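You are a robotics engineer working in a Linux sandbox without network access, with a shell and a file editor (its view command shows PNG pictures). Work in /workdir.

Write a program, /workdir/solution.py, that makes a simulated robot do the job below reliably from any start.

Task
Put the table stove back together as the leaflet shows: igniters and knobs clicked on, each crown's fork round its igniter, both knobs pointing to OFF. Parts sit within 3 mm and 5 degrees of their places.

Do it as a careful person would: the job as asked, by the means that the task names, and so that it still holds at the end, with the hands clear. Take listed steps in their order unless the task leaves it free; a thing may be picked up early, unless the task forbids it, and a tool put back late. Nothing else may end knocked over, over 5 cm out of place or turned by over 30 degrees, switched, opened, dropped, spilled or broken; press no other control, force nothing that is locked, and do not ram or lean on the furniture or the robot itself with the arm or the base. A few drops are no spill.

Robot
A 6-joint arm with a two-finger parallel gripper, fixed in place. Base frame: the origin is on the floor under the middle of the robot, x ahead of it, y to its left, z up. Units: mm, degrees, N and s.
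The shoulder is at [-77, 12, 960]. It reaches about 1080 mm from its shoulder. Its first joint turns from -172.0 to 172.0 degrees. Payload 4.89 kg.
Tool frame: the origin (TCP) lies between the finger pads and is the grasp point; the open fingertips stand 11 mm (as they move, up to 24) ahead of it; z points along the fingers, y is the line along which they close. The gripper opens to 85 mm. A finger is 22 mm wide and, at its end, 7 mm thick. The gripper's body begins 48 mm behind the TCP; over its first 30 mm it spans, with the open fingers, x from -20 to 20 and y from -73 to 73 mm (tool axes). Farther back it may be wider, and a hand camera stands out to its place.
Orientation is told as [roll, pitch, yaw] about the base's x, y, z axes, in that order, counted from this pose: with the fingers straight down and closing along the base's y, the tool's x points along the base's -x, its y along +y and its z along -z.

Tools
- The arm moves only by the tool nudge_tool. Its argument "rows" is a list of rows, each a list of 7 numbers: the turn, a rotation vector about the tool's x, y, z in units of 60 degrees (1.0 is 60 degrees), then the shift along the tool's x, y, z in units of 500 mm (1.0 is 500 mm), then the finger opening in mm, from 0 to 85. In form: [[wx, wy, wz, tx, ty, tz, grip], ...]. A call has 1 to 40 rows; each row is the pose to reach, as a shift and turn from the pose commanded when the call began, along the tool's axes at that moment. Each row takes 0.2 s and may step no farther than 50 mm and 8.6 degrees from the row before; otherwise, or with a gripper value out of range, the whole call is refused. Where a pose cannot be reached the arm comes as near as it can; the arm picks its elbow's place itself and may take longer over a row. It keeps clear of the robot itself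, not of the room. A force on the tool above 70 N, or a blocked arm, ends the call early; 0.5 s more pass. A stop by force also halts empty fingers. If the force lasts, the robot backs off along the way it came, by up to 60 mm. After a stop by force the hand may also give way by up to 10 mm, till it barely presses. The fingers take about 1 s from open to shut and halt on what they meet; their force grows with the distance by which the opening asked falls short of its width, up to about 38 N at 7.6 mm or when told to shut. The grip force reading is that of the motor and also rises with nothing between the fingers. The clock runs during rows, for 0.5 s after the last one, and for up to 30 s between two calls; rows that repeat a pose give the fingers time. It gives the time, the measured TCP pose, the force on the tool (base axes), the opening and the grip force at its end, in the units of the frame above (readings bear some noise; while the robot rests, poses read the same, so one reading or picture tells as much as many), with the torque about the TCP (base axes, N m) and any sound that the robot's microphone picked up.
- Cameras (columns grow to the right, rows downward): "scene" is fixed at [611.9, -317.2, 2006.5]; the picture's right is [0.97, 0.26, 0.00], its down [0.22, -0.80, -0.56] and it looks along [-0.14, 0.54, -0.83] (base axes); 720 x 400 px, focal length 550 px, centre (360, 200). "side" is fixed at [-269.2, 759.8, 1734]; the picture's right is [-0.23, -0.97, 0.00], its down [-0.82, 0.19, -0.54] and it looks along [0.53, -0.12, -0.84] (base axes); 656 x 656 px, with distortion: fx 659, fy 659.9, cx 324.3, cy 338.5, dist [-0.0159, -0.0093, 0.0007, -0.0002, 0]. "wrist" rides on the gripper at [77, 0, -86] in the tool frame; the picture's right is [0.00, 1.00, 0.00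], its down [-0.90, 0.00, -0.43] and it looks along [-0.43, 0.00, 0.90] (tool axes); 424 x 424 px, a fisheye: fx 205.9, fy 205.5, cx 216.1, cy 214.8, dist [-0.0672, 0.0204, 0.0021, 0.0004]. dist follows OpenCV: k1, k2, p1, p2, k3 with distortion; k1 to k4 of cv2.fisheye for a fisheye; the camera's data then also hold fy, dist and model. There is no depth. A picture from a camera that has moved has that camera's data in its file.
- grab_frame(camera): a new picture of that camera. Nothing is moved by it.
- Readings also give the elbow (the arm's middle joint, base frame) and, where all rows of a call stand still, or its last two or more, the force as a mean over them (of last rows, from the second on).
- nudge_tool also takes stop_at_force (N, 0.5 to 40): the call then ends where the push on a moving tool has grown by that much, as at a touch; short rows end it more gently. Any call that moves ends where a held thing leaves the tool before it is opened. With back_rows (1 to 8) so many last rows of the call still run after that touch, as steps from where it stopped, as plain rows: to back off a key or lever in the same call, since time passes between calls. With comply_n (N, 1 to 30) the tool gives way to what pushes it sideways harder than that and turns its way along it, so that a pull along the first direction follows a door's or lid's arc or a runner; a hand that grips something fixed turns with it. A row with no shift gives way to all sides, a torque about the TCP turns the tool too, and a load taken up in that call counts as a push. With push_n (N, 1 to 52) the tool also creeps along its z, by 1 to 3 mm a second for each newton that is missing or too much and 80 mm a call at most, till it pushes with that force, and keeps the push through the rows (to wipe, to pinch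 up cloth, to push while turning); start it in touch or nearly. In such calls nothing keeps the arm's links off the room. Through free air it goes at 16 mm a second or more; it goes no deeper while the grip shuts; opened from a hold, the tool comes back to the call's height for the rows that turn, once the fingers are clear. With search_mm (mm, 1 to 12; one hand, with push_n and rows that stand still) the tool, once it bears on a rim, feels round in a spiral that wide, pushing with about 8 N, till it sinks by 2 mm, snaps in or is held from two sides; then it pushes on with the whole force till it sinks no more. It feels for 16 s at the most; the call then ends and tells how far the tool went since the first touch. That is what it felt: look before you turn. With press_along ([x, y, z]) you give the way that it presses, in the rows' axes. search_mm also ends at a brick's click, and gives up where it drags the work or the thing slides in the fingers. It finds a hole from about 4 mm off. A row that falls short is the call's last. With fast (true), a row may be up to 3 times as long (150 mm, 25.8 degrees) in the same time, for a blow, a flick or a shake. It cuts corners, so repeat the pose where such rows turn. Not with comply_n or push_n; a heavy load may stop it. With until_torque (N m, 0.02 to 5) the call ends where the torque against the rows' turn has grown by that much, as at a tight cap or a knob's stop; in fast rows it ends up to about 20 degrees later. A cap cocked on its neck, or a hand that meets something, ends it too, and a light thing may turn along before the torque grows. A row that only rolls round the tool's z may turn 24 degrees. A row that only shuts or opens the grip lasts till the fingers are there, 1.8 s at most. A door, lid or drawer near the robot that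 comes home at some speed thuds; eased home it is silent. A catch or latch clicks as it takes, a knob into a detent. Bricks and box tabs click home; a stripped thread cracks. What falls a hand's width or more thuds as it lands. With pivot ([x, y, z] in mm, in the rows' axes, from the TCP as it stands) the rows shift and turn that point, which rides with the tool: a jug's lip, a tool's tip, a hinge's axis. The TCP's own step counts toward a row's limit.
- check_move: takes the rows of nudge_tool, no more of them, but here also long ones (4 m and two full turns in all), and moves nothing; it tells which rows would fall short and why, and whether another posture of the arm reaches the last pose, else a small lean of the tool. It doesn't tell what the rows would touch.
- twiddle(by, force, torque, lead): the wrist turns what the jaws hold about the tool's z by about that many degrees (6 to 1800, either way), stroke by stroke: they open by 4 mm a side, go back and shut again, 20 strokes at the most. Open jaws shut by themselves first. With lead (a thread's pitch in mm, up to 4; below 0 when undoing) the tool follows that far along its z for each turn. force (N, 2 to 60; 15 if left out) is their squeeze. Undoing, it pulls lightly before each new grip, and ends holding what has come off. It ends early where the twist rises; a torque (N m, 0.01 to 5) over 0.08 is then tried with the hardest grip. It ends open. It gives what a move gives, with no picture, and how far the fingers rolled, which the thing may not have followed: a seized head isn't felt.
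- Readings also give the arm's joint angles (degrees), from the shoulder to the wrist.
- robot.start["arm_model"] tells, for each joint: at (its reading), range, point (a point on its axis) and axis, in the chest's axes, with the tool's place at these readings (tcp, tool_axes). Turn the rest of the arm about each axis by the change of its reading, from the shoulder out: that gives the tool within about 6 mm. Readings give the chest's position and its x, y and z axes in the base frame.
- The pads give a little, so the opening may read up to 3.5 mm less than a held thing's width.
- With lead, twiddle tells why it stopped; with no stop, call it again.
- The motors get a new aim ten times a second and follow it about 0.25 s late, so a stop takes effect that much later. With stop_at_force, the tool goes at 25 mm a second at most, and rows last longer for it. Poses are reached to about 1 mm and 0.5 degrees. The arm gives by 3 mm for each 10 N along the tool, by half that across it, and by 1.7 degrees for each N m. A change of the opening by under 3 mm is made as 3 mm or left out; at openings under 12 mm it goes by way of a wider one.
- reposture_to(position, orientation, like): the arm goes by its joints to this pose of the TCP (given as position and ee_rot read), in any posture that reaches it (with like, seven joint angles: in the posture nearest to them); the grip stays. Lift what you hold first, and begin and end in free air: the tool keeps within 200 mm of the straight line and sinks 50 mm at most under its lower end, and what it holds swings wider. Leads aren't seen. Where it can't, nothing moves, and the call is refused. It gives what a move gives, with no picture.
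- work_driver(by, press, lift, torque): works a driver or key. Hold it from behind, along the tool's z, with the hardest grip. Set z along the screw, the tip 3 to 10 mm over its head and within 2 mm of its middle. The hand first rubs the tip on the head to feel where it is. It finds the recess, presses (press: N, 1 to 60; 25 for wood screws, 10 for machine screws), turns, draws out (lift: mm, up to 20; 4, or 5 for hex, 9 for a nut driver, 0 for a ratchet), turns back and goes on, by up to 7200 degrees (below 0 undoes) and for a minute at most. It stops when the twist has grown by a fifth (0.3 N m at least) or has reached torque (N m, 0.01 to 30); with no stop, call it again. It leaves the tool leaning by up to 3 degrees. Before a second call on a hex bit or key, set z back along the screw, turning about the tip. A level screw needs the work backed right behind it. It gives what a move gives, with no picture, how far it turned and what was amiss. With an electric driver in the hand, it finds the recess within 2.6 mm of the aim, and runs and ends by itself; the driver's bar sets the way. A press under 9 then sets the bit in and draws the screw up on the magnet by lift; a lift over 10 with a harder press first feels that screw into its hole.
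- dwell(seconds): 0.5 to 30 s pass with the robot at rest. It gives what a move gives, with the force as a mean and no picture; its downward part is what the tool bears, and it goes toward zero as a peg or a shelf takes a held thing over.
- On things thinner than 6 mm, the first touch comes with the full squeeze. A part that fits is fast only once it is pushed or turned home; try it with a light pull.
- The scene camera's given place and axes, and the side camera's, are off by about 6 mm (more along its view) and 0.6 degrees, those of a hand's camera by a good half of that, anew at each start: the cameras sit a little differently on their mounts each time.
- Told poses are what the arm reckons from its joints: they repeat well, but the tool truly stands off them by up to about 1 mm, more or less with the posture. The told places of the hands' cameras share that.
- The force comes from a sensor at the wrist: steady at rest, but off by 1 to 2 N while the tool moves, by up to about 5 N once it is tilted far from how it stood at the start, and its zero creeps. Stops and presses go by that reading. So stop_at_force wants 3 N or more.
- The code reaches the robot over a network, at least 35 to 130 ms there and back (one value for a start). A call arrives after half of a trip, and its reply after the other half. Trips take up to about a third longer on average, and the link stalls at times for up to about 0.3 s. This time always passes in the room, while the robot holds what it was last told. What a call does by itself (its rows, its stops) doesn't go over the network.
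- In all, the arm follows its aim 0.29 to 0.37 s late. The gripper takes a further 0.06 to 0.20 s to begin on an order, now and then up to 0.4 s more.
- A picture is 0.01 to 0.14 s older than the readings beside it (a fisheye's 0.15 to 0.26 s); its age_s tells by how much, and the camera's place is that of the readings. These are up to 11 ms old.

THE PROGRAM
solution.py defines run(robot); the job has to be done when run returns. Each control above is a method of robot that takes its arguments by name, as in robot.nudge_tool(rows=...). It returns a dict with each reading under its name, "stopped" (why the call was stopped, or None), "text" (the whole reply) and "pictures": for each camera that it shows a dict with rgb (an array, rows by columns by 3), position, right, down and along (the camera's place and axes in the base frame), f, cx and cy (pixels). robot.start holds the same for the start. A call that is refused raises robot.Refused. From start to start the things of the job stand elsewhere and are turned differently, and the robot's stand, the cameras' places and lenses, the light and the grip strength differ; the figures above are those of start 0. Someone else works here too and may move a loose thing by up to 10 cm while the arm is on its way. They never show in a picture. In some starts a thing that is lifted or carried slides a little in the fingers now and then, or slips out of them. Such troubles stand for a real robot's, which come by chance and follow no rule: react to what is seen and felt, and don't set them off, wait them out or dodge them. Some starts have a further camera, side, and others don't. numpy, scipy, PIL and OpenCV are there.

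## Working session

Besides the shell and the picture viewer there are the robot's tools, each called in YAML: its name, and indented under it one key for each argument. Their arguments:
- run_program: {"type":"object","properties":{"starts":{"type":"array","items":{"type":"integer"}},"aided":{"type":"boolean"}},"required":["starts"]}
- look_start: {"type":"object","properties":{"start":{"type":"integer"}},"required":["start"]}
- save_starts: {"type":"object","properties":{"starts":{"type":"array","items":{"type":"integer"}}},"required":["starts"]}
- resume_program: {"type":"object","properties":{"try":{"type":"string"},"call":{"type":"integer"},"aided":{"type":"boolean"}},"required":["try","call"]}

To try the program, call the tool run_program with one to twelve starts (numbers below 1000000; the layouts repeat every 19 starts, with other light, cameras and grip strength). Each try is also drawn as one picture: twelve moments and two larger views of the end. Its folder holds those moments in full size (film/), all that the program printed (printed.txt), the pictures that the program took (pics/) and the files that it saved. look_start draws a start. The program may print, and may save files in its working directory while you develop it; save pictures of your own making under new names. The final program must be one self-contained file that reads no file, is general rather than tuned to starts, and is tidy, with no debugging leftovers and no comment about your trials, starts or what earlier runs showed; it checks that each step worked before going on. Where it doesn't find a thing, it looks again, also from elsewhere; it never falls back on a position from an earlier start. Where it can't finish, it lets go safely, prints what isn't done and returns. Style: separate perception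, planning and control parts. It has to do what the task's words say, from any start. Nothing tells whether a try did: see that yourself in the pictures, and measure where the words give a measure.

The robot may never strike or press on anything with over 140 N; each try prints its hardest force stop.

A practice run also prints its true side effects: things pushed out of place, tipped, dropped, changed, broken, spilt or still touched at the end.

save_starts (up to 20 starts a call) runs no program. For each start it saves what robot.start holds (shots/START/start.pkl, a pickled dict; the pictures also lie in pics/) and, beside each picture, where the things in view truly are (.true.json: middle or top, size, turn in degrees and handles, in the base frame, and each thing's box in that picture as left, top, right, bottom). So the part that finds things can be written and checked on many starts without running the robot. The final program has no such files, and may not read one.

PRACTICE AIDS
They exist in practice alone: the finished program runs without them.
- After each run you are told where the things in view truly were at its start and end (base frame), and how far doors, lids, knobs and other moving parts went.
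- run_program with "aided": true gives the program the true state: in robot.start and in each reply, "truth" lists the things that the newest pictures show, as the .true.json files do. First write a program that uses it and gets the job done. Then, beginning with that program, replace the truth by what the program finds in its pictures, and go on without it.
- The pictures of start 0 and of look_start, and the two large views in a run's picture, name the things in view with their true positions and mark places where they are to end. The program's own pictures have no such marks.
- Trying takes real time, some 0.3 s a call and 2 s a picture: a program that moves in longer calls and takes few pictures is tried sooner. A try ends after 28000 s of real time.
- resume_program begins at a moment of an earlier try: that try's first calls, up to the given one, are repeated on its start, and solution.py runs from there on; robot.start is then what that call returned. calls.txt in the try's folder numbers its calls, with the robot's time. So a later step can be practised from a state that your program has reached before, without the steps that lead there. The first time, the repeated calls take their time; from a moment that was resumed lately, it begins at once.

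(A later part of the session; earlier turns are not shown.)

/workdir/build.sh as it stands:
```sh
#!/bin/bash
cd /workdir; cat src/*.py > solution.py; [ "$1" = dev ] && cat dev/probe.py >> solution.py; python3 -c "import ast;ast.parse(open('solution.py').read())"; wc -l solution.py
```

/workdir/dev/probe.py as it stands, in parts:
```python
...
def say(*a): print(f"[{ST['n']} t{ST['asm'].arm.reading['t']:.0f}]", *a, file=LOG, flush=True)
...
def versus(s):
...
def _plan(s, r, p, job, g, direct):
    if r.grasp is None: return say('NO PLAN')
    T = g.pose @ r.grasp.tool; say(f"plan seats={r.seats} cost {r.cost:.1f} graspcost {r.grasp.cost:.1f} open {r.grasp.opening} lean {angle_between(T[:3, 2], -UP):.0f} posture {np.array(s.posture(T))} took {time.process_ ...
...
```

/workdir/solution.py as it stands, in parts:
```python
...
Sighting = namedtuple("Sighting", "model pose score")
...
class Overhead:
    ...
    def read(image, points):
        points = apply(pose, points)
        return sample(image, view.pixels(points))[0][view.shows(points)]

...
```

```bash
cd /workdir && cat src/40_planning.py src/50_arm.py
```

```text
# ======================================================================================
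# Planning
# ======================================================================================

FINGERS_DOWN = np.diag([-1.0, 1.0, -1.0, 1.0])
FULL_OPENING = 85
LONGEST_STRETCH = 806.0
CLEARANCE = 25.0
COST_OF_TOUCH = 25.0
SPARE_SPOTS = ((0, -82), (0, -100), (0, 95))

Job = namedtuple("Job", "name model seat")
Grasp = namedtuple("Grasp", "tool width opening cost")
Goal = namedtuple("Goal", "pose cost")
Plan = namedtuple("Plan", "grasp goals seats cost")

# How an upright part is gripped: its width between the pads; the places for the pads' middle, which
# close along y; how low they go on it, and how much lower with the hand leaning fully; how far the
# hand may lean; by how much the fingers open beyond the width, best first.
Grip = namedtuple("Grip", "width places low sink lean margins", defaults=(0, 35, (16, 9)))

# How a part goes on: how far above its seat it first can meet something; how far above it may stop
# and be in; whether it clicks; how far off it may be seen afterwards.
Seating = namedtuple("Seating", "depth slack clicks play", defaults=(False, 2.6))


def spins(step):
    return [turn(z=angle) for angle in range(0, 360, step)]


def either_way(places):
    return [place @ flip for place in places for flip in spins(180)]


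GRIPS = {
    IGNITER: Grip(10.8, spins(15), 14),
    RING: Grip(5.5, either_way(spin @ shift(0, 61, 5) @ turn(x=-14) for spin in spins(15)), 0, 0, 12, (9,)),
    TUBE: Grip(24, spins(15), 14),
    SUPPORT: Grip(6, either_way(spin @ shift(x=48) for spin in spins(90)), 46, 9),
    KNOB: Grip(12, either_way([turn(z=90)]), 14, 0.5),
    **{crown: Grip(2 * burner.crown_radius, spins(15), 6) for crown, burner in zip(CROWNS, BURNERS)},
    **{cap: Grip(2 * burner.crown_radius, spins(15), 7, 2.5) for cap, burner in zip(CAPS, BURNERS)},
}
SEATINGS = {IGNITER: Seating(8, 9.5, True), RING: Seating(34, 3, play=2.1), TUBE: Seating(12, 3),
            SUPPORT: Seating(12, 2.5), KNOB: Seating(11, 4, True),
            **dict.fromkeys(CROWNS, Seating(15, 3)), **dict.fromkeys(CAPS, Seating(6, 3))}


def leaflet_jobs():
    """The parts and their seats on the stove, in the leaflet's order."""
    steps = [([IGNITER] * 2, PIN_Y, 5), ([RING] * 2, BURNER_Y, 0), ([TUBE] * 2, BURNER_Y, 5), (CROWNS, BURNER_Y, 16.7),
             (CAPS, BURNER_Y, 32), ([SUPPORT] * 2, BURNER_Y, 0), ([KNOB] * 2, SPINDLE_Y, 0)]
    return [Job(f"{burner.name} burner's {model.name.removeprefix(burner.name + ' ')}", model, shift(burner.x, y, z))
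            for models, y, z in steps for model, burner in zip(models, BURNERS)]


def raised(pose, height):
    return shift(z=height) @ pose


def backed(tool, distance):
    """The hand drawn back, as nearly upward as its pads can slide along what they enclose."""
    return shift(*(distance * unit(UP - tool[2, 1] * tool[:3, 1]))) @ tool


def pinch(place, lean, low, width, inset=None):
    """The hand at a place, leaning about its closing line.

    The pads' lowest corner is at the height low, and reaches past the place by inset.
    """
    inset = max(3.0, 11 * (1 - abs(lean) / 35)) if inset is None else inset
    side = 1 if lean >= 0 else -1
    return (place @ shift(side * inset, 0, low) @ FINGERS_DOWN @ turn(y=lean)
            @ shift(side * 11, 0, -tip_length(width)))


def upright_grasps(model):
    grip = GRIPS[model]
    leans = {round(grip.lean * share) * side for share in (0, 0.23, 0.46, 0.72, 1) for side in (1, -1)}
    return [Grasp(pinch(place, lean, grip.low - grip.sink * abs(lean) / grip.lean, grip.width), grip.width,
                  round(grip.width) + margin, 1.5 * rank + (2.3 * lean / grip.lean) ** 2)
            for place in grip.places for lean in sorted(leans) for rank, margin in enumerate(grip.margins)]


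def waist_frames(sighting):
    """Level frames in the middle of a toppled part's round body, with y across it and x to its top."""
    body, pose = sighting.model.solids[0], sighting.pose
    waist = shift(*apply(pose, [0, 0, (body.low + body.high) / 2]))
    return [waist @ spin for spin in ([turn(z=heading(pose[:3, 2]))] if tilt_of(pose) < 160 else spins(30))]


def toppled_grasp(sighting, place, width, margin, lean, roll=0, inset=None):
    """The grasp at a place in a toppled part, as deep as the floor under it allows, or None."""
    body = sighting.model.solids[0]
    height = min(body.radius, place[2, 3] - apply(sighting.pose, sighting.model.hull)[:, 2].min())
    dip = min(9, height - 1 - ((width + margin) / 2 + 7) * abs(np.sin(np.radians(roll))))
    tool = inverse(sighting.pose) @ pinch(place @ turn(x=roll), lean, -dip, width, inset)
    return Grasp(tool, width, round(width + margin), (roll / 6) ** 2 + 0.3 * max(0, 12 - margin)) if dip > 0 else None


def carrying_grasps(sighting):
    """Grasps from above on a toppled part: across its body or, less gladly, from end to end."""
    model, grasps = sighting.model, []
    for place, lean, roll, margin in product(either_way(waist_frames(sighting)), (0, 12, -12, 25, -25),
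                                             (0, 7, -7, 14, -14), (12, 7)):
        across = toppled_grasp(sighting, place, 2 * model.solids[0].radius, margin, lean, roll)
        grasps += [across._replace(cost=across.cost + (lean / 25) ** 2)] if across else []
        if abs(tilt_of(sighting.pose) - 90) < 25:
            place = shift(*(middle_of(sighting) - place[:3, 3])) @ place @ turn(z=90)
            lengthwise = toppled_grasp(sighting, place, model.hull[:, 2].max(), margin + 4, lean, roll)
            grasps += [lengthwise._replace(cost=lengthwise.cost + (lean / 25) ** 2 + 10)] if lengthwise else []
    return grasps


def righting_grasps(sighting, place):
    """Grasps from beyond a toppled part's top end, with which it can be turned toward upright."""
    body = sighting.model.solids[0]
    inset = min(6.5, (body.high - body.low) / 2)
    grasps = [toppled_grasp(sighting, place, 2 * body.radius, 12, lean, inset=inset) for lean in (50, 55, 45, 35, 25)]
    return [grasp for grasp in grasps if grasp]


def resting_at(model, pose, point):
    """The pose moved so that the part's middle is over the point, and its lowest point level with it."""
    middle = model.middle(pose)
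    return shift(*(point[:2] - middle[:2]), point[2] - apply(pose, model.hull)[:, 2].min()) @ pose


class Room:
    """What is known of the robot's surroundings, and what the hand can do in them."""

    def __init__(self, shoulder):
        self.shoulder = shoulder
        self.stove = None
        self.leaflet = None
        self.loose = []
        self.fitted = []
        self.fallen = set()

    @property
    def top(self):
        return USUAL_STOVE_TOP if self.stove is None else self.stove[2, 3]

    @property
    def floors(self):
        return self.top + np.array([-STOVE_HEIGHT, MAT_HEIGHT - STOVE_HEIGHT, 0])

    def seated(self):
        return [Sighting(job.model, self.stove @ job.seat, 1.0) for job in self.fitted]

    def covers(self):
        """The things that stay where they are, the stove first."""
        fixed = [(STOVE, self.stove), (LEAFLET, self.leaflet)] + [sighting[:2] for sighting in self.seated()]
        return [(model, pose) for model, pose in fixed if pose is not None]

    def things(self, but=None):
        if self.stove is None:
            return []
        return self.covers() + [other[:2] for other in self.loose if but is None or not is_same(other, but)]

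    def hints(self, model):
        return ranked(sighting for sighting in self.loose if sighting.model is model)

    def forget(self, sighting):
        self.loose = [other for other in self.loose if not is_same(other, sighting)]

    def note(self, sighting):
        """Enters a sighting in place of those that it contradicts."""
        self.loose = [other for other in self.loose if not overlaps(sighting, [other])] + [sighting]

    def note_fall(self, model, point):
        """Enters a part as lying, any way up, somewhere near the spot under the point."""
        guess = Sighting(model, shift(*point), 1.0)
        floor = self.floors[1 if outside_stove(guess, self.stove) else 2]
        self.loose.append(guess._replace(pose=shift(*point[:2], floor)))
        self.fallen.add(model)

    def azimuth(self, point):
        return heading(np.asarray(point)[:2] - self.shoulder[:2])

    def posture(self, tool):
        """How far the arm is stretched, and how far its wrist is turned from having the camera inward."""
        wrist = tool[:3, 3] - 242 * tool[:3, 2] - self.shoulder
        plane = np.arctan2(wrist[1], wrist[0]) - np.arcsin(min(1, 134 / np.hypot(*wrist[:2])))
        normal = np.array([-np.sin(plane), np.cos(plane), 0])
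        outward = unit(np.cross(tool[:3, 2], normal))
        return np.linalg.norm(wrist - 134 * normal - 100 * outward), heading(-outward @ tool[:3, :2])

    def within_reach(self, tool):
        inward = unit((self.shoulder - tool[:3, 3]) * [1, 1, 0])
        for _ in range(200):
            if self.posture(tool)[0] <= LONGEST_STRETCH:
                break
            tool = shift(*(2 * inward)) @ tool
        return tool

    def awkwardness(self, tool):
        stretch, roll = self.posture(tool)
        stretch = max(stretch, self.posture(backed(tool, 35))[0])
        if stretch > LONGEST_STRETCH or abs(roll) > 165:
            return np.inf
        return (roll / 130) ** 2 + ramp(stretch, 785, LONGEST_STRETCH) + (angle_between(tool[:3, 2], -UP) / 30) ** 2

    def crowding(self, tool, opening, things):
        """Nought where the hand is well clear of everything, above 20 where it touches something."""
        points = apply(tool, hand_points(opening))
        gaps = [distance_to(STOVE.solids[:1], apply(inverse(self.stove), points)).min()]
        for model, pose in things:
            if np.linalg.norm((pose - tool)[:2, 3]) < model.radius + 200:
                distances = distance_to(hand_solids(opening), apply(inverse(tool) @ pose, model.hull))
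                gaps += list(np.minimum.reduceat(distances, model.starts))
        table, mat, _ = self.floors
        lowest, lowest_bulk = points[:, 2].min(), points[hand_points(opening)[:, 2] < -45, 2].min()
        return (sum(2 * ramp(gap, 8, 0) ** 2 + 20 * ramp(gap, 0, -1.5) - min(gap, 0) for gap in gaps)
                + 3 * ramp(lowest, mat + 0.5, mat - 1) + 20 * ramp(lowest, table + 0.3, table - 1)
                + 20 * ramp(lowest_bulk, mat + 50, mat) ** 2)

    def cheapest(self, choices, things, limit=np.inf):
        """Of (tool, opening, cost) choices, the one with least cost in all: its index and that cost."""
        costs = [cost + self.awkwardness(tool) for tool, _, cost in choices]
        best = None
        for index in np.argsort(costs):
            if costs[index] >= limit:
                break
            total = costs[index] + self.crowding(*choices[index][:2], things)
            if total < limit:
                best, limit = index, total
        return best, limit

    def placing(self, hold, goals, things, limit=np.inf):
        """The hand's pose that best brings a held part to one of the goals (or None), and its cost."""
        choices = [(goal.pose @ inverse(hold.pose), round(hold.width) + 7, goal.cost) for goal in goals]
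        index, cost = self.cheapest(choices, things, limit)
        return None if index is None else choices[index][0], cost

    def transfer(self, sighting, grasps, goals, seats=False):
        """The best way to take a part with one of the grasps to one of the goals."""
        best, others = Plan(None, goals, seats, np.inf), self.things(but=sighting)
        costs = [grasp.cost + self.awkwardness(sighting.pose @ grasp.tool) for grasp in grasps]
        holds = [Hold(sighting.model, inverse(grasp.tool), grasp.width) for grasp in grasps]
        least = min([10] + [self.placing(holds[index], goals, others, 10)[1] for index in np.argsort(costs)[:6]]) - 1
        for index in np.argsort(costs):
            grasp, cost = grasps[index], costs[index]
            if cost + least >= best.cost:
                break
            cost += self.crowding(sighting.pose @ grasp.tool, grasp.opening, others + [sighting[:2]])
            if cost + least < best.cost:
                tool, more = self.placing(holds[index], goals, others, best.cost - cost)
                if tool is not None:
                    best = Plan(grasp, goals, seats, cost + more)
        return best

    def seats(self, job):
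        return [Goal(self.stove @ job.seat @ spin, 0) for spin in spins(job.model.symmetry or 15)]

    def is_seated(self, job, sighting):
        step = untwist(inverse(self.stove @ job.seat) @ sighting.pose)
        turned = abs(wrap(step[5], job.model.symmetry)) if job.model.symmetry else 0
        return np.linalg.norm(step[:3]) < SEATINGS[job.model].play and max(tilt_of(sighting.pose), turned) < 4

    def spare_goals(self, sighting, poses):
        """Goals at the free spots of the stove's top for a part turned as in (pose, cost) pairs."""
        model, goals = sighting.model, []
        points = np.vstack([np.zeros((0, 3))] + [apply(pose, other.hull) for other, pose in self.things(but=sighting)[1:]])
        for rank, spot in enumerate(apply(self.stove, [(x, y, 0) for x, y in SPARE_SPOTS])):
            if not (np.linalg.norm(points - spot, axis=1) < model.radius + 3).any():
                goals += [Goal(resting_at(model, pose, spot), cost + 2 * rank) for pose, cost in poses]
        return goals

    def stands(self, sighting):
        return self.spare_goals(sighting, [(self.stove @ spin, 0) for spin in spins(15)])

    def beds(self, sighting):
        """Goals where a toppled part lies across the arm, so that the hand can lean to both its ends."""
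        azimuth = self.azimuth(apply(self.stove, [*SPARE_SPOTS[0], 0]))
        level = settled(sighting.model, sighting.pose, 0)
        ahead = heading(level[:3, 2 if is_lying(level) else 1])
        return self.spare_goals(sighting, [(turn(z=azimuth + angle - ahead) @ level, 0) for angle in (90, -90)])

    def righting(self, sighting):
        """The best way to stand a toppled part up, or so far up that it falls on its foot when let go."""
        model, plans = sighting.model, []
        for place in waist_frames(sighting):
            pose = inverse(place) @ sighting.pose
            upright = turn(y=-np.degrees(np.arctan2(pose[0, 2], pose[2, 2]))) @ pose
            poses = [(self.stove @ spin @ upright, 0) for spin in spins(15)]
            if model.height < 2 * model.radius:
                poses += [(self.stove @ spin @ turn(z=yaw) @ turn(y=tilt) @ upright, tilt / 10)
                          for spin in spins(180) for yaw in (0, 15, -15, 30, -30) for tilt in (15, 30, 45, 60, 70, 78)]
            plans.append(self.transfer(sighting, righting_grasps(sighting, place), self.spare_goals(sighting, poses)))
        return min(plans, key=lambda plan: plan.cost)

    def shows_both_ends(self, igniter):
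        """Whether a lying igniter is on the stove where it can be stood up, whichever its top end is."""
        ways = (igniter, igniter._replace(pose=end_for_end(IGNITER, igniter.pose)))
        return (is_lying(igniter.pose) and not outside_stove(igniter, self.stove)
                and all(self.righting(way).cost < COST_OF_TOUCH for way in ways))

    def plan(self, job, sighting):
        """The next move of a part: to its seat if that can be, or else to a better pose on the stove."""
        model = job.model
        if model.radius > 50:
            return self.transfer(sighting, upright_grasps(model), self.seats(job), True)
        if tilt_of(sighting.pose) < 45:
            plan = self.transfer(sighting, upright_grasps(model), self.seats(job), True)
            if plan.cost < COST_OF_TOUCH:
                return plan
            detour = self.transfer(sighting, upright_grasps(model), self.stands(sighting))
            return detour if detour.cost < plan.cost - 10 else plan
        if model is not IGNITER or self.shows_both_ends(sighting):
            plan = self.righting(sighting)
            if plan.cost < COST_OF_TOUCH:
                return plan
        return self.transfer(sighting, carrying_grasps(sighting), self.beds(sighting))

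    def aside(self, job, sighting):
        """Where a held part can be put aside as it is."""
        if job.model.radius > 50:
            return self.seats(job)
        return self.stands(sighting) if tilt_of(sighting.pose) < 45 else self.beds(sighting)

    def viewpoint(self, target, distance, roll):
        """The hand pointing at the target from above, leaning outward no more than its reach demands."""
        for lean in range(0, 60, 3):
            tool = (shift(*target) @ turn(z=self.azimuth(target)) @ turn(y=-lean) @ turn(z=roll)
                    @ FINGERS_DOWN @ shift(z=-distance))
            if self.posture(tool)[0] < LONGEST_STRETCH - 10:
                break
        return self.within_reach(self.over(tool, self.ceiling(tool, tool) + 15, hand_points(FULL_OPENING)))

    def close_viewpoints(self, hint, distance):
        """Two poses that show a part from different sides, without the stove in the way."""
        target = middle_of(hint) + UP * hint.model.height / 2
        points = apply(inverse(self.stove) @ raised(hint.pose, 2), hint.model.hull)

        def hidden_share(tool):
            eye = (inverse(self.stove) @ tool @ NOMINAL_MOUNT)[:3, 3]
            return blocked(STOVE.solids[:1], points, unit(eye - points)).mean()

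        pairs = [[self.viewpoint(target, distance, wrap(middle + side)) for side in (-60, 60)]
                 for middle in (0, 45, -45, 90, -90, 180)]
        return min(pairs, key=lambda pair: round(4 * max(map(hidden_share, pair))))

    def is_on_table(self, sighting):
        """Whether a sighting is near enough to the stove to be one of its parts."""
        x, y, _ = apply(inverse(self.row_frame()), middle_of(sighting))
        return -270 < x < 420 and abs(y) < 640

    def end_views(self, sighting):
        """Poses from which the camera sees one end of a lying cylinder each."""
        return [shift(*middle_of(sighting)) @ turn(z=heading(sighting.pose[:3, 2]) + angle) @ turn(y=-20)
                @ FINGERS_DOWN @ shift(z=-50) for angle in (0, 180)]

    def row_frame(self):
        """A frame at the stove with x away from the robot and y along one of the stove's edges."""
        azimuth = self.azimuth(self.stove[:3, 3])
        return shift(*self.stove[:3, 3]) @ turn(z=azimuth + wrap(heading(self.stove[:3, 0]) - azimuth, 90))

    def calibration_views(self):
        views = [((20, 0, 130), 0, 0), ((-10, -50, 80), 70, 0), ((-10, 50, 80), -70, 0),
                 ((0, -70, 70), 0, 25), ((0, 70, 70), 0, -25), ((20, 0, 60), 0, 0)]
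        return [self.within_reach(self.row_frame() @ shift(*place) @ turn(z=yaw) @ FINGERS_DOWN @ turn(x=roll))
                for place, yaw, roll in views]

    def survey_views(self, tier):
        """Poses from which to look for parts; each tier looks from other places."""
        places = [[(60, y, 230) for y in (-420, -220, 0, 220, 420)],
                  [(x, y, 150) for x, sign in ((-20, -1), (150, 1)) for y in sign * np.arange(-480, 481, 160)],
                  [(x, y, 210) for x, sign in ((-110, -1), (110, 1)) for y in sign * np.arange(-540, 541, 180)]]
        return [self.within_reach(self.row_frame() @ shift(*place) @ FINGERS_DOWN) for place in places[tier]]

    def ceiling(self, start, end):
        """The height of the highest thing near the level way between two poses."""
        if self.stove is None:
            return self.top + 150
        points = np.vstack([apply(pose, model.hull) for model, pose in self.things()])
        offsets, way = points[:, :2] - start[:2, 3], (end - start)[:2, 3]
        along = np.clip(offsets @ way / (way @ way + 1e-6), 0, 1)
        near = np.linalg.norm(offsets - along[:, None] * way, axis=1) < 160
        return max(points[near, 2].max(initial=0), self.top)

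    @staticmethod
    def over(tool, level, points):
        """The pose raised so that none of the tool's points is below the level."""
        return raised(tool, max(0, level - apply(tool, points)[:, 2].min()))

    def waypoints(self, start, end, step):
        """Poses on the straight way to end; the wrist turns the way that keeps it off its stop."""
        yaws = []
        for pose in (start, end):
            rough = self.azimuth(pose[:3, 3]) - 12 + self.posture(pose)[1]
            yaws.append(rough + wrap(heading(pose[:3, 1]) - 90 - rough))
        leans = [turn(z=-yaw) @ shift(*-pose[:3, 3]) @ pose for yaw, pose in zip(yaws, (start, end))]
        angle = abs(yaws[1] - yaws[0]) + gap(*leans)[1]
        way = end[:3, 3] - start[:3, 3]
        count = int(np.ceil(max(np.linalg.norm(way) / step, angle / 7.5, 1)))
        return [shift(*(start[:3, 3] + share * way)) @ turn(z=yaws[0] + share * (yaws[1] - yaws[0]))
                @ blend(*leans, share) for share in np.arange(1, count + 1) / count]

    def route(self, start, end, points):
        """Poses that lead over everything from above start to above end, for a tool with these points."""
        level = self.ceiling(start, end) + CLEARANCE
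        start, end = (self.over(pose, level, points) for pose in (start, end))
        return [self.within_reach(self.over(pose, level, points)) for pose in [start] + self.waypoints(start, end, 40)]

# ======================================================================================
# Control: the arm
# ======================================================================================


class Setback(Exception):
    """A step did not work, and may be tried again."""


class GaveUp(Exception):
    """The job can't be taken further."""


def pose_of(reading):
    pose = shift(*reading["position"])
    pose[:3, :3] = Rotation.from_euler("xyz", reading["ee_rot"], degrees=True).as_matrix()
    return pose @ FINGERS_DOWN


class Arm:
    """Moves the hand, and keeps track of what it was told, what it holds and what was heard."""

    def __init__(self, robot, room):
        self.robot, self.room, self.reading = robot, room, robot.start
        self.aim, self.opening, self.mount = self.pose, FULL_OPENING, NOMINAL_MOUNT
        self.held = None
        self.clicked = False

    @property
    def pose(self):
        return pose_of(self.reading)

    @property
    def width(self):
        return self.reading["grip_width"]

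    @property
    def carried(self):
        return Sighting(self.held.model, self.pose @ self.held.pose, 1.0)

    def send(self, poses, **options):
        """One call of the robot; tells whether the hand got through."""
        steps = [untwist(inverse(self.aim) @ pose) for pose in poses]
        rows = [[float(value) for value in (*step[3:] / 60, *step[:3] / 500, self.opening)] for step in steps]
        self.reading = self.robot.nudge_tool(rows=rows, **options)
        distance, angle = gap(self.pose, poses[-1])
        through = not self.reading["stopped"] and "push_n" not in options and distance < 6 and angle < 3
        self.aim = poses[-1] if through else self.pose
        for sound in re.findall(r"snap|pop", self.reading["text"].partition("heard")[2]):
            self.clicked = sound == "snap"
        if self.held and (self.width < max(1, self.held.width - 5) or "left the tool" in str(self.reading["stopped"])):
            model, self.held = self.held.model, None
            self.room.note_fall(model, self.pose[:3, 3])
            raise Setback(f"the {model.name} has slipped out of the fingers")
        return through

    def move(self, goals, step=45, rest=0, **options):
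        """Goes through the goals on straight lines; tells whether it got there."""
        poses = [self.aim]
        for goal in goals:
            poses += self.room.waypoints(poses[-1], goal, step)
        poses = poses[1:] + poses[-1:] * rest
        return all(self.send(poses[first:first + 22], **options) for first in range(0, len(poses), 22))

    def feel(self, goal, force, step=3, rest=0):
        """Goes to the goal unless the push on the hand grows by force; tells whether it got there."""
        return self.move([goal], step, rest, stop_at_force=force)

    def travel(self, goal):
        """Up, over everything and down to the goal, where the hand comes to rest."""
        points = hand_points(round(max(self.opening, self.width)))
        if self.held:
            points = np.vstack([points, apply(self.held.pose, self.held.model.hull)])
        route = self.room.route(self.aim, goal, points)
        descends = gap(route[-1], goal)[0] > 1
        arrived = ((gap(self.aim, route[0])[0] < 1 or self.move(route[:1], 25))
                   and self.move(route[1:], rest=0 if descends else 2)
                   and (not descends or self.feel(goal, 8, step=5, rest=2)))
        if not arrived:
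            self.move([self.room.within_reach(raised(self.aim, 30))], 10)
            raise Setback("the hand has met something on its way")

    def grip(self, opening):
        self.aim, self.opening = self.pose, min(opening, FULL_OPENING)
        self.send([self.aim] * 2)

    def let_go(self, opening):
        self.held = None
        self.grip(opening)

    def search(self, force, width):
        """Presses downward, and feels round for a way in."""
        self.send([self.aim] * 2, push_n=force, search_mm=width, press_along=[float(v) for v in -self.aim[2, :3]])

    def look(self):
        self.aim = self.pose
        picture = self.robot.grab_frame(camera="wrist")["pictures"]["wrist"]
        return View(picture, self.pose, self.width, self.mount)

    def look_from(self, pose):
        self.travel(pose)
        return self.look()

    def look_from_all(self, poses):
        """Views from those of the poses that can be reached."""
        views = []
        for pose in poses:
            with suppress(Setback):
                views.append(self.look_from(pose))
        return views
```

```bash
cd /workdir && cat src/60_job.py dev/probe.py dev/lib.py dev/ed.py
```

```text
# ======================================================================================
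# Control: the job
# ======================================================================================

SURE, FAINT = 0.3, 0.18
MOVES_PER_PART = 14


class Assembler:
    """Finds the stove and its parts, and fits them one after the other."""

    def __init__(self, robot):
        self.robot = robot
        self.room = Room(np.add(robot.start["chest position"], robot.start["arm_model"]["point"][0]))
        self.arm = Arm(robot, self.room)
        self.todo = leaflet_jobs()
        self.begun = False

    # ---- Finding the stove

    def places_to_seek_stove(self):
        views = [View(picture) for name, picture in self.robot.start["pictures"].items() if name != "wrist"]
        yield from (pose[:3, 3] for pose in stove_guesses(views)[:3])
        for azimuth in (45, 10, 80, -25, 115, -60):
            yield apply(turn(z=azimuth), [600, 0, USUAL_STOVE_TOP])

    def stove_seen_from_above(self, place):
        above = shift(*place) @ turn(z=self.room.azimuth(place)) @ shift(50, 0, 240) @ FINGERS_DOWN
        view = self.arm.look_from(self.room.within_reach(above))
        return spot_stove(view), view

    def find_stove(self):
        """Finds the stove, and by it the exact place of the camera on the hand."""
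        for place in self.places_to_seek_stove():
            with suppress(Setback):
                self.room.stove, view = self.stove_seen_from_above(place)
                if self.room.stove is None:
                    continue
                views = [view] + [self.arm.look_from(pose) for pose in self.room.calibration_views()]
                result = calibrate(self.room.stove, views)
                if result:
                    self.room.stove, self.arm.mount = result
                    return
        raise GaveUp("the stove was not found")

    def check_stove(self, view):
        """Corrects the stove's pose by a view of it; tells whether it still stood where it was."""
        covers = self.room.covers()[1:]
        if self.arm.held:
            covers.append((self.arm.held.model, view.tool @ self.arm.held.pose))
        result = fit(STOVE, self.room.stove, [view], [0.7, 0.7, 0.2, 0.02, 0.02, 0.15], (4, 3, 2, 1.5), covers)
        if result.support[0] > 0.3:
            self.room.stove = result.pose
            return True
        stove, _ = self.stove_seen_from_above(self.room.stove[:3, 3])
        if stove is not None and gap(stove, self.room.stove)[0] > 4:
            self.room.stove = shift(*stove[:2, 3], self.room.top) @ turn(z=heading(stove[:3, 0]))
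        return False

    # ---- Finding parts

    def survey(self, tier):
        room = self.room
        self.arm.opening = FULL_OPENING
        views = self.arm.look_from_all(room.survey_views(tier))
        if room.leaflet is None:
            room.leaflet = spot_leaflet(views, room.row_frame(), room.stove)
        wanted, table = [job.model for job in self.todo], room.floors[:2].mean()
        room.loose = [sighting for level in ([table, room.top] if self.begun or tier else [table])
                      for sighting in spot_parts(wanted, views, room.stove, level, room.seated(), room.covers())
                      if room.is_on_table(sighting)]

    def close_views(self, hint, distance=100):
        poses = self.room.close_viewpoints(hint, distance)
        self.arm.opening = FULL_OPENING
        return self.arm.look_from_all(sorted(poses, key=lambda pose: gap(self.arm.aim, pose)[1]))

    def wide_views(self, hint):
        return self.arm.look_from_all(self.room.viewpoint(middle_of(hint), 140, roll) for roll in (-110, 0, 110))

    def inspection(self, model, views):
        return Inspection(model, views, self.room.floors, self.room.covers())

    def examine(self, hint, views):
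        """The part at the hint, or else the best of its kind round about, or None."""
        model, room = hint.model, self.room
        others = room.seated() + [other for other in room.loose if other.model is not model and other.score > 0.5]
        for radius in (20, 130) if len(views) > 1 else ():
            guesses = [hint]
            for level, on_stove in ((room.floors[:2].mean(), False), (room.top, True)):
                overheads = [Overhead(view, middle_of(hint), radius + model.radius, level, 1.2) for view in views]
                guesses += [guess for guess in proposals(model, overheads, 4)
                            if outside_stove(guess, room.stove) != on_stove and not overlaps(guess, others)][:8]
            inspection = self.inspection(model, views)
            sighting = inspection.best([guess.pose for guess in guesses])
            white_on_white = model.shade == WHITE and not outside_stove(sighting, room.stove)
            if (sighting.score > (FAINT if white_on_white else SURE) and room.is_on_table(sighting)
                    and not inspection.is_mistaken(sighting, [job.model for job in self.todo])):
                return sighting
        return None

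    def inspect(self, hint):
        """Looks closely for a part; gives it (or None) and the views."""
        views = self.close_views(hint)
        sighting = self.examine(hint, views)
        if sighting is None and hint.score > 0.45:
            views = self.wide_views(hint)
            sighting = self.examine(hint, views)
        if sighting and apart(sighting, hint) > 25:
            views = self.close_views(sighting)
            sighting = self.examine(sighting, views)
        return sighting, views

    def locate(self, model):
        """A loose part of this kind and the views that show it; looks from new places where none is known."""
        for tier in (0, 1, 2, None):
            for hint in self.room.hints(model):
                sighting, views = self.inspect(hint)
                self.room.forget(hint)
                if sighting:
                    self.room.note(sighting._replace(score=hint.score))
                    return sighting, views
            if tier is not None:
                self.survey(tier)
        raise GaveUp(f"no {model.name} was found")

    def right_way_round(self, igniter):
        """The lying igniter with its z axis pointing away from the end that shows the socket."""
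        views = [self.arm.look_from(pose) for pose in self.room.end_views(igniter)]
        pose = self.inspection(IGNITER, views).polished(igniter.pose).pose
        foot, top = (socket_darkness(pose, view) for view in views)
        return igniter._replace(pose=igniter.pose if foot > top else end_for_end(IGNITER, igniter.pose))

    # ---- Handling parts

    def pick(self, sighting, grasp, views):
        arm, model = self.arm, sighting.model
        tips = apply(sighting.pose @ grasp.tool, hand_points(grasp.opening))[:, 2].min()
        approach = apply(sighting.pose, model.hull)[:, 2].max() + 12 - tips
        arm.opening = grasp.opening
        view = arm.look_from(backed(sighting.pose @ grasp.tool, approach))
        least = min(0.2, sighting.score / 2)
        if fit(model, sighting.pose, [view], [1] * 6, (3, 2), self.room.covers()).support[0] < least:
            raise Setback(f"the {model.name} is no longer where it was seen")
        tool = self.inspection(model, views + [view]).polished(sighting.pose).pose @ grasp.tool
        arm.move([backed(tool, approach)])
        if not arm.feel(tool, 4):
            if gap(arm.pose, tool)[0] > 3.5:
                arm.move([backed(arm.aim, 25)], 10)
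                raise Setback(f"the fingers have met something beside the {model.name}")
            arm.move([backed(arm.aim, 0.7)])
        arm.grip(0)
        if not -4 < arm.width - grasp.width < 2.5:
            arm.grip(grasp.opening)
            arm.move([backed(arm.aim, approach)], 10)
            raise Setback(f"the fingers have not closed on the {model.name}")
        miss = untwist(inverse(arm.pose) @ tool)
        arm.held = Hold(model, shift(miss[0], 0, miss[2]) @ inverse(grasp.tool), grasp.width)
        self.room.forget(sighting)
        self.begun = True
        arm.move([backed(arm.aim, approach)], 8)

    def release(self):
        """Lets go of the held part and draws the hand back; gives the part as it was let go."""
        sighting = self.arm.carried
        self.arm.let_go(round(self.arm.held.width) + 7)
        self.arm.move([backed(self.arm.aim, 30)], 8)
        return sighting

    def hand_at(self, goals):
        """The hand's pose that brings the held part to one of the goals."""
        tool, _ = self.room.placing(self.arm.held, goals, self.room.things())
        if tool is None:
            raise Setback(f"the {self.arm.held.model.name} can't be set down as it is held")
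        return tool

    def put_down(self, goals):
        tool = self.hand_at(goals)
        self.arm.travel(raised(tool, 10))
        self.arm.aim = self.arm.pose
        self.arm.feel(raised(tool, -6), 3, step=2)
        self.room.note(self.release())

    def check_hold(self, view):
        self.arm.held = self.arm.held._replace(pose=spot_held(self.arm.held, view))

    def hand_at_seat(self, job):
        """The hand's pose that seats the held part, turned as little as can be from how it is now."""
        seat, held = self.room.stove @ job.seat, self.arm.held.pose
        spin = heading((inverse(seat) @ self.arm.pose @ held)[:3, 0])
        if job.model.symmetry:
            spin -= wrap(spin, job.model.symmetry)
        return seat @ turn(z=spin) @ inverse(held)

    def insert(self, job):
        """Brings the held part down on its seat and presses it home; tells whether it went in."""
        arm, seating = self.arm, SEATINGS[job.model]
        tool, hover = self.hand_at(self.room.seats(job)), seating.depth + 6
        for offset in ((0, 0, 0), (0, 0, 0), (1.5, 0, 2.5), (-1.5, 0, -2.5), (0, 1.5, 0), (0, -1.5, 0)):
            view = arm.look_from(raised(tool, hover))
            self.check_hold(view)
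            if not self.check_stove(view):
                tool = self.hand_at(self.room.seats(job))
                continue
            tool = self.hand_at_seat(job)
            aim = tool @ arm.held.pose @ shift(*offset[:2]) @ turn(z=offset[2]) @ inverse(arm.held.pose)
            arm.move([raised(aim, hover)])
            arm.clicked = False
            arm.feel(raised(aim, -3), 4, step=2)
            if arm.pose[2, 3] - tool[2, 3] > seating.slack:
                arm.search(10, 4)
            if arm.pose[2, 3] - tool[2, 3] < seating.slack and (not seating.clicks or self.press_home()):
                return True
            arm.aim = arm.pose
            arm.move([raised(arm.aim, max(3, tool[2, 3] + hover - arm.aim[2, 3]))], 5)
        return False

    def press_home(self):
        arm = self.arm
        if not arm.clicked:
            arm.feel(raised(arm.aim, -22), 24, step=1.5)
        if not arm.clicked:
            arm.search(28, 3)
        return arm.clicked

    def check_seat(self, job):
        """Tells whether the part is seen on its seat; if not, it counts as loose again."""
        seat = Sighting(job.model, self.room.stove @ job.seat, 1.0)
        views = self.close_views(seat, distance=70)
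        sighting = Inspection(job.model, views, [seat.pose[2, 3]], self.room.covers()).polished(seat.pose)
        if sighting.score > 0.2 and self.room.is_seated(job, sighting):
            return True
        self.room.note(seat)
        return False

    def advance(self, job):
        """Makes one move with a part; tells whether that has fitted it."""
        sighting, views = self.locate(job.model)
        if not SEATINGS[job.model].clicks and self.room.is_seated(job, sighting):
            self.room.forget(sighting)
            return True
        if job.model is IGNITER and self.room.shows_both_ends(sighting):
            sighting = self.right_way_round(sighting)
        plan = self.room.plan(job, sighting)
        if plan.grasp is None:
            raise GaveUp(f"the {job.model.name} is out of reach")
        self.pick(sighting, plan.grasp, views)
        if not plan.seats:
            self.put_down(plan.goals)
            return False
        if not self.insert(job):
            raise Setback("it would not go in")
        self.release()
        return self.check_seat(job)

    def empty_hand(self, job):
        if self.arm.held:
            self.put_down(self.room.aside(job, self.arm.carried))

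    def fit_part(self, job):
        for _ in range(MOVES_PER_PART):
            try:
                self.empty_hand(job)
                if self.advance(job):
                    return
            except Setback as setback:
                print(f"{job.name}: {setback}")
        raise GaveUp(f"the {job.name} could not be fitted")

    def assemble(self):
        self.find_stove()
        self.survey(0)
        while self.todo:
            self.fit_part(self.todo[0])
            self.room.fitted.append(self.todo.pop(0))

    def withdraw(self):
        """Sets down what is still held, and lifts the empty hand clear."""
        arm = self.arm
        if arm.held:
            with suppress(Setback):
                self.empty_hand(self.todo[0])
        if arm.held:
            with suppress(Setback):
                arm.feel(raised(arm.aim, -250), 4)
            arm.let_go(round(arm.width) + 10)
        arm.move([self.room.within_reach(raised(arm.aim, max(0, self.room.top + 220 - arm.aim[2, 3])))], 20)


def run(robot):
    assembler = Assembler(robot)
    try:
        assembler.assemble()
        print("The stove is assembled.")
    except GaveUp as trouble:
        print(f"Stopped, as {trouble}. Not fitted: {', '.join(job.name for job in assembler.todo)}.")
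    assembler.withdraw()


# ---------------------------------------------------------------- dev probe
import pickle, time, traceback
np.set_printoptions(precision=1, suppress=True, linewidth=220)
LOG = open('log.txt', 'w'); REC = {'views': [], 'events': []}; ST = {'n': 0, 'truth': [], 'asm': None}
TRUE = {'large crown': 'large burner crown', 'small crown': 'small burner crown', 'large cap': 'large burner cap', 'small cap': 'small burner cap', 'knob': 'stove knob'}
def say(*a): print(f"[{ST['n']} t{ST['asm'].arm.reading['t']:.0f}]", *a, file=LOG, flush=True)
def loc(p):
    S = ST['asm'].room.stove
    return np.round(p if S is None else apply(inverse(S), p), 1)
def versus(s):
    M = s.model; c = apply(s.pose, (M.hull.min(0) * [1, 1, 0] + M.hull.max(0)) / 2)
    T = [t for t in ST['truth'] if t['name'] == TRUE.get(M.name, M.name)]
    out = f"{M.name} at {loc(c)} tilt {tilt_of(s.pose):.0f} score {s.score:.2f}"
    if T:
        t = min(T, key=lambda t: np.linalg.norm(c - t['centre'])); out += f" ERR {c - t['centre']} truetilt {t['tilt']}"
        if M.symmetry: out += f" dyaw {wrap(heading(s.pose[:3, 0]) - t['yaw'], M.symmetry):.1f}"
        if is_lying(s.pose): out += f" axisdot {(np.array(t['centre']) - c) @ s.pose[:3, 2]:.1f}"
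    return out
def hook(cls, name, after=None, before=None):
    old = getattr(cls, name)
    def new(self, *a, **k):
        pre = before(self, *a, **k) if before else None
        r = old(self, *a, **k)
        if after: after(self, r, pre, *a, **k)
        return r
    setattr(cls, name, new)
class Spy:
    def __init__(s, r): s.r = r; s.start = r.start; s.Refused = r.Refused
    def nudge_tool(s, **k):
        ST['n'] += 1; r = s.r.nudge_tool(**k)
        extra = [l for l in r['text'].split('\n') if l and not l.startswith(('chest', 'elbow', 'joint', 't:', 'force', 'mean force', 'position', 'ee_rot', 'moment', 'grip_width', 'finger_force'))]
        if extra: say('   call', {a: b for a, b in k.items() if a not in ('rows', 'press_along')}, loc(np.array(r['position'])), 'F', r['force'], 'w', r['grip_width'], ' | '.join(extra).replace("; the commanded pose now lies on the row's line, as far along as the tool got", '').replace('the force on the tool changed by as much as was asked', 'F')[:260])
        return r
    def grab_frame(s, **k):
        ST['n'] += 1; r = s.r.grab_frame(**k); ST['truth'] = r.get('truth', []); ST['pic'] = r['pictures'][k['camera']]; return r
def _look(self, v, pre):
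    v.index = len(REC['views']); REC['views'].append(dict(picture=ST['pic'], tool=v.tool, width=self.width, truth=ST['truth'], call=ST['n']))
hook(Arm, 'look', _look)
def ev(kind, **k):
    a = ST['asm']; REC['events'].append(dict(kind=kind, stove=a.room.stove, mount=a.arm.mount, fitted=len(a.room.fitted), call=ST['n'], last=len(REC['views']) - 1, **k))
pk = lambda s: s and (s.model.name, s.pose, s.score)
hook(Assembler, 'find_stove', lambda s, r, p: say('stove', untwist(s.room.stove), 'mount', untwist(inverse(NOMINAL_MOUNT) @ s.arm.mount)))
hook(Assembler, 'survey', lambda s, r, p, tier: (say('survey', tier, len(s.room.loose)), ev('survey', loose=[pk(x) for x in s.room.loose])))
hook(Assembler, 'examine', lambda s, r, p, hint, views: (say('examine', [v.index for v in views], f'hint {hint.score:.2f}', versus(r) if r else f'NONE {loc(middle_of(hint))}'), ev('examine', hint=pk(hint), views=[v.index for v in views], result=pk(r))))
hook(Assembler, 'right_way_round', lambda s, r, p, g: (say('ends', versus(r)), ev('ends', sighting=pk(g), result=pk(r))))
def _plan(s, r, p, job, g, direct):
    if r.grasp is None: return say('NO PLAN')
    T = g.pose @ r.grasp.tool; say(f"plan seats={r.seats} cost {r.cost:.1f} graspcost {r.grasp.cost:.1f} open {r.grasp.opening} lean {angle_between(T[:3, 2], -UP):.0f} posture {np.array(s.posture(T))} took {time.process_time() - p:.1f}")
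hook(Room, 'plan', _plan, lambda *a: time.process_time())
hook(Assembler, 'pick', lambda s, r, p, g, grasp, views: (say('picked', s.arm.width), ev('pick', sighting=pk(g), held=pk(s.arm.held))))
def _hold(s, r, p, v):
    d = inverse(v.tool) @ v.tool @ s.arm.held.pose; m = s.arm.held.model
    say('hold', v.index, 'moved', m.middle(d) - m.middle(p), Rotation.from_matrix(d[:3, :3] @ p[:3, :3].T).as_rotvec(degrees=True), versus(s.arm.held._replace(pose=v.tool @ d))); ev('hold', before=p, held=pk(s.arm.held))
hook(Assembler, 'check_hold', _hold, lambda s, v: s.arm.held.pose)
hook(Assembler, 'check_stove', lambda s, r, p, v: say('stovefit', r, untwist(inverse(p) @ s.room.stove)), lambda s, v: s.room.stove)
hook(Assembler, 'insert', lambda s, r, p, job: say('inserted', r, untwist(inverse(s.room.stove @ job.seat) @ s.arm.pose @ s.arm.held.pose)[:3]))
hook(Assembler, 'put_down', lambda s, r, p, tool: say('put down', versus(s.room.loose[-1])))
hook(Assembler, 'fit_part', None, lambda s, job: say('=====', job.name))
hook(Assembler, 'check_seat', lambda s, r, p, job: (say('SEATED' if r else 'NOT SEATED', versus(ST['polished'])), ev('seat', ok=r, result=pk(ST['polished']))))
hook(Inspection, 'polished', lambda s, r, p, pose: ST.update(polished=r))
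hook(Assembler, '__init__', lambda s, r, p, robot: ST.update(asm=s))
_sd = socket_darkness
def socket_darkness(pose, view):
    r = _sd(pose, view); say(f'darkness {r:.2f}'); return r
_print = print
def print(*a, **k):
    if 'file' not in k: say('PRINT', *a)
    _print(*a, **k)
_run = run
def run(robot):
    try: _run(Spy(robot))
    except Exception: say(traceback.format_exc()); _print(traceback.format_exc()[-600:])
    finally: pickle.dump(REC, open('rec.pkl', 'wb'))
import glob, json, pickle, sys, time, os, re
for f in sorted(glob.glob('/workdir/src/*.py')): exec(compile(open(f).read(),f,'exec'))
np.set_printoptions(precision=2,suppress=True,linewidth=220)
def grid(ims,n):
    ims=list(ims)
    while len(ims)%n: ims.append(ims[0]*0)
    return np.vstack([np.hstack(ims[i:i+n]) for i in range(0,len(ims),n)])
def save(n,rgb): cv2.imwrite('/workdir/tmp/'+n,np.ascontiguousarray(rgb[...,::-1]) if rgb.ndim==3 else rgb)
def norm(f,g=.75): return (np.clip(f/np.percentile(f,99.5),0,1)**g*255).astype(np.uint8).copy()
def recs(s): return pickle.load(open(glob.glob(f'/workdir/runs/*_start{s}/recs.pkl')[0],'rb'))
def rview(r,mount=NOMINAL_MOUNT):
    p=r['pictures']['wrist']; T=frame(p['position'],p['along'],p['right'])@inverse(NOMINAL_MOUNT)
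    w=85
    if isinstance(r['tag'],tuple): t=r['tag'][1]; w=min(85,int(min(t['size'][:2])+16)) if t['size'][0]<100 else 36
    return View(p,T,w,mount)
def overlay(view,model,pose,size=300,w=None,covers=(),text=''):
    e=visible_edges(model,pose,view,covers); uv=view.pixels(apply(pose,e.points)); al=view.pixels(apply(pose,model.hull))
    c=(al.min(0)+al.max(0))/2; w=w or max(np.ptp(al,axis=0))+20; k=size/w
    M=np.array([[k,0,size/2-k*c[0]],[0,k,size/2-k*c[1]]]); im=norm(cv2.warpAffine(view.image,M,(size,size),flags=cv2.INTER_CUBIC)+1e-3)
    for p in uv: cv2.circle(im,tuple(np.round((M[:,:2]@p+M[:,2])*16).astype(int)),13,(255,0,0),-1,cv2.LINE_AA,4)
    cv2.putText(im,text,(3,14),0,.45,(255,255,0),1,cv2.LINE_AA)
    return im
def truth_stove(R):
    st=[t for t in R[0]['truth'] if t['name']=='table stove'][0]; return shift(*st['centre'][:2],800)@turn(z=st['yaw'])
ALL=[IGNITER,RING,TUBE,SUPPORT,KNOB]+CROWNS+CAPS; BY={m.name:m for m in ALL}
def load(run):
    R=pickle.load(open(glob.glob(f'/workdir/runs/{run}*/rec.pkl')[0],'rb')); m=R['events'][-1]['mount']
    R['V']=lambda i:View(R['views'][i]['picture'],R['views'][i]['tool'],R['views'][i]['width'],m)
    return R
def sg(t): return t and Sighting(BY[t[0]],t[1],t[2])
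def crop(view,point,w,size=250,text=''):
    c=view.pixels(np.array([point]))[0]; k=size/w
    im=norm(cv2.warpAffine(view.image,np.array([[k,0,size/2-k*c[0]],[0,k,size/2-k*c[1]]]),(size,size),flags=cv2.INTER_CUBIC)+1e-3)
    cv2.putText(im,text,(3,14),0,.45,(255,0,0),1,cv2.LINE_AA); return im
def sub(f,a,b,n=1):
    f='/workdir/src/'+[x for x in __import__('os').listdir('/workdir/src') if x.startswith(f)][0]
    s=open(f).read(); assert s.count(a)>=1,(f,a); open(f,'w').write(s.replace(a,b) if n==0 else s.replace(a,b,n))
def between(f,a,b,new):
    f='/workdir/src/'+[x for x in __import__('os').listdir('/workdir/src') if x.startswith(f)][0]
    s=open(f).read(); i=s.index(a); j=s.index(b,i+1) if b else len(s); open(f,'w').write(s[:i]+new+s[j:])
```

```bash
cd /workdir && python3 - <<'E'
s=open('dev/probe.py').read()
s=s.replace("def _plan(s, r, p, job, g, direct):","def _plan(s, r, p, job, g):")
s=s.replace("versus(s.arm.held._replace(pose=v.tool @ d))","versus(Sighting(m, v.tool @ d, 1))")
s=s.replace("lambda s, r, p, tool: say('put down'","lambda s, r, p, goals: say('put down'")
s=s.replace("pk = lambda s: s and (s.model.name, s.pose, s.score)","pk = lambda s: s and (s.model.name, s.pose, s[2])")
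open('dev/probe.py','w').write(s)
E
./build.sh dev; python3 -m pyflakes solution.py 2>&1 | head -20; python3 --version; cat dev/t8.py; cat dev/t11.py; cat dev/t14.py
```

```text
1750 solution.py
python3.13: No module named pyflakes
Python 3.13.15
__name__='x'; exec(open('t2.py').read())
def examine(M,V,near,radius,floors):
    O=[Overhead(v,near,radius+M.radius,744,1.2) for v in V]; I=Inspection(M,V,floors); G=[g.pose for g in proposals(M,O,4)[:10]]
    return [I.best(G)],[I.on_best_floor(g,(8,6,4,3,2)) for g in G]
if 1:
  ims=[];res={};rows={}
  for s in range(19,38):
    R=recs(s); m,S=cal[s]; floors=S[2,3]+np.array([-60,-52,0])
    for k in range(12,len(R),3):
        t=R[k]['tag'][1]
        if t['name'] not in NAMES or (s,k)==(31,12): continue
        M=NAMES[t['name']]; V=[rview(r,m) for r in R[k:k+3]]; t0=time.time()
        now=t
        F,A=examine(M,V[:2],t['centre'],120,floors)
        f=F[0]; g=Inspection(M,V,floors).polished(f.pose)
        cen=lambda p:apply(p,(M.hull.min(0)*[1,1,0]+M.hull.max(0))/2)
        res[s,k]=(t['name'],f.pose,g.pose,now); e=cen(g.pose)-now['centre']; tl=min(tilt_of(g.pose),180-tilt_of(g.pose)); y=wrap(heading(g.pose[:3,0])-now['yaw'],M.symmetry) if M.symmetry else 0
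        false=max([a.score for a in A if apart(a,f)>M.radius+8]+[0]); d=np.linalg.norm(cen(f.pose)-cen(g.pose))
        rows.setdefault(M.name,[]).append([*e,tl-now['tilt'],y,f.score,g.score,false,d,time.time()-t0])
        if np.abs(e).max()>(3 if M is IGNITER else 2) or abs(tl-now['tilt'])>3 or abs(y)>2.5 or d>1 or false>f.score-.1: print(s,k,M.name,now['tilt'],np.array(rows[M.name][-1]))
  for n,a in rows.items(): a=np.array(a); print(n,len(a),'mean',a.mean(0)[:5],'sd',a.std(0)[:5],'score',a[:,5].min().round(2),a[:,6].min().round(2),'false',a[:,7].max().round(2),'t',a[:,9].max().round(1))
  pickle.dump(res,open('close.pkl','wb'))
__name__='x'; exec(open('t2.py').read())
W=[IGNITER,RING,TUBE,SUPPORT,KNOB]*2+CROWNS+CAPS; out={}
for s in range(19,38):
    R=recs(s); m,S=cal[s]; V=[rview(r,m) for r in [R[1]]+R[8:12]]; T=things(R); t0=time.time()
    room=Room(np.array([60,0,960.])); room.stove=S; room.leaflet=spot_leaflet(V,room.row_frame(),S); print("noleaf" if room.leaflet is None else "",end=""); F=spot_parts(W,V,S,S[2,3]-56,[],room.covers()); line=[]; out[s]=F
    for name,M in NAMES.items():
        own=[f for f in F if f.model is M]; ok=[any(t['name']==name and np.linalg.norm(middle_of(f)-t['centre'])<13 for t in T) for f in own]; n=W.count(M)
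        tr=min([f.score for f,o in zip(own,ok) if o]+[1]); fa=max([f.score for f,o in zip(own,ok) if not o]+[0])
        if sum(ok[:n])<n or tr-fa<.1 or tr<.4: line.append(name+':'+' '.join(f"{'T' if o else 'f'}{f.score:.2f}" for f,o in zip(own,ok)))
    print(s,len(T),round(time.time()-t0),' | '.join(line))
pickle.dump({s:[(f.model.name,f.pose,f.score) for f in F] for s,F in out.items()},open('survey.pkl','wb'))
__name__='x'; exec(open('t2.py').read())
sv=pickle.load(open('survey.pkl','rb')); BY={m.name:m for m in NAMES.values()}
for s in eval(sys.argv[1]):
    R=recs(s); T=things(R); room=Room(np.array([60,0,960.])); room.stove=cal[s][1]; room.leaflet=spot_leaflet([rview(r,cal[s][0]) for r in [R[1]]+R[8:12]],room.row_frame(),room.stove)
    room.loose=[Sighting(BY[n],p,sc) for n,p,sc in sv[s] if any(NAMES[t['name']].name==n and np.linalg.norm(BY[n].middle(p)-t['centre'])<13 for t in T)]
    out=[]; t0=time.time()
    for job in leaflet_jobs():
        if not room.hints(job.model): out.append('MISSING'); continue
        g=room.hints(job.model)[0]; room.loose=[o for o in room.loose if not(o.model is g.model and apart(o,g)<15)]
        t=min(T,key=lambda t:np.linalg.norm(middle_of(g)-t['centre']))
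        if t['tilt'] in (0,90): g=g._replace(pose=shift(*middle_of(g)[:2],t['foot_top_z'][0]+(t['foot_top_z'][0] in(746,747,738,739))*(748 if t['foot_top_z'][0]>745 else 740)-(t['foot_top_z'][0] in(746,747,738,739))*t['foot_top_z'][0]+room.top-800)@turn(z=heading(g.pose[:3,2 if t['tilt'] else 0]))@g.model.rests[-1 if t['tilt'] else 0].pose)
        room.loose.append(g); p=room.plan(job,g)
        if p.grasp is None: out.append(job.model.name[-5:]+':NONE')
        else: out.append(f"{job.model.name[-4:]}:{p.cost:.0f}/{angle_between((g.pose@p.grasp.tool)[:3,2],-UP):.0f}{'' if p.seats else '*'}")
        room.forget(g); room.fitted.append(job)
    print(s,' '.join(out),round(time.time()-t0))
```

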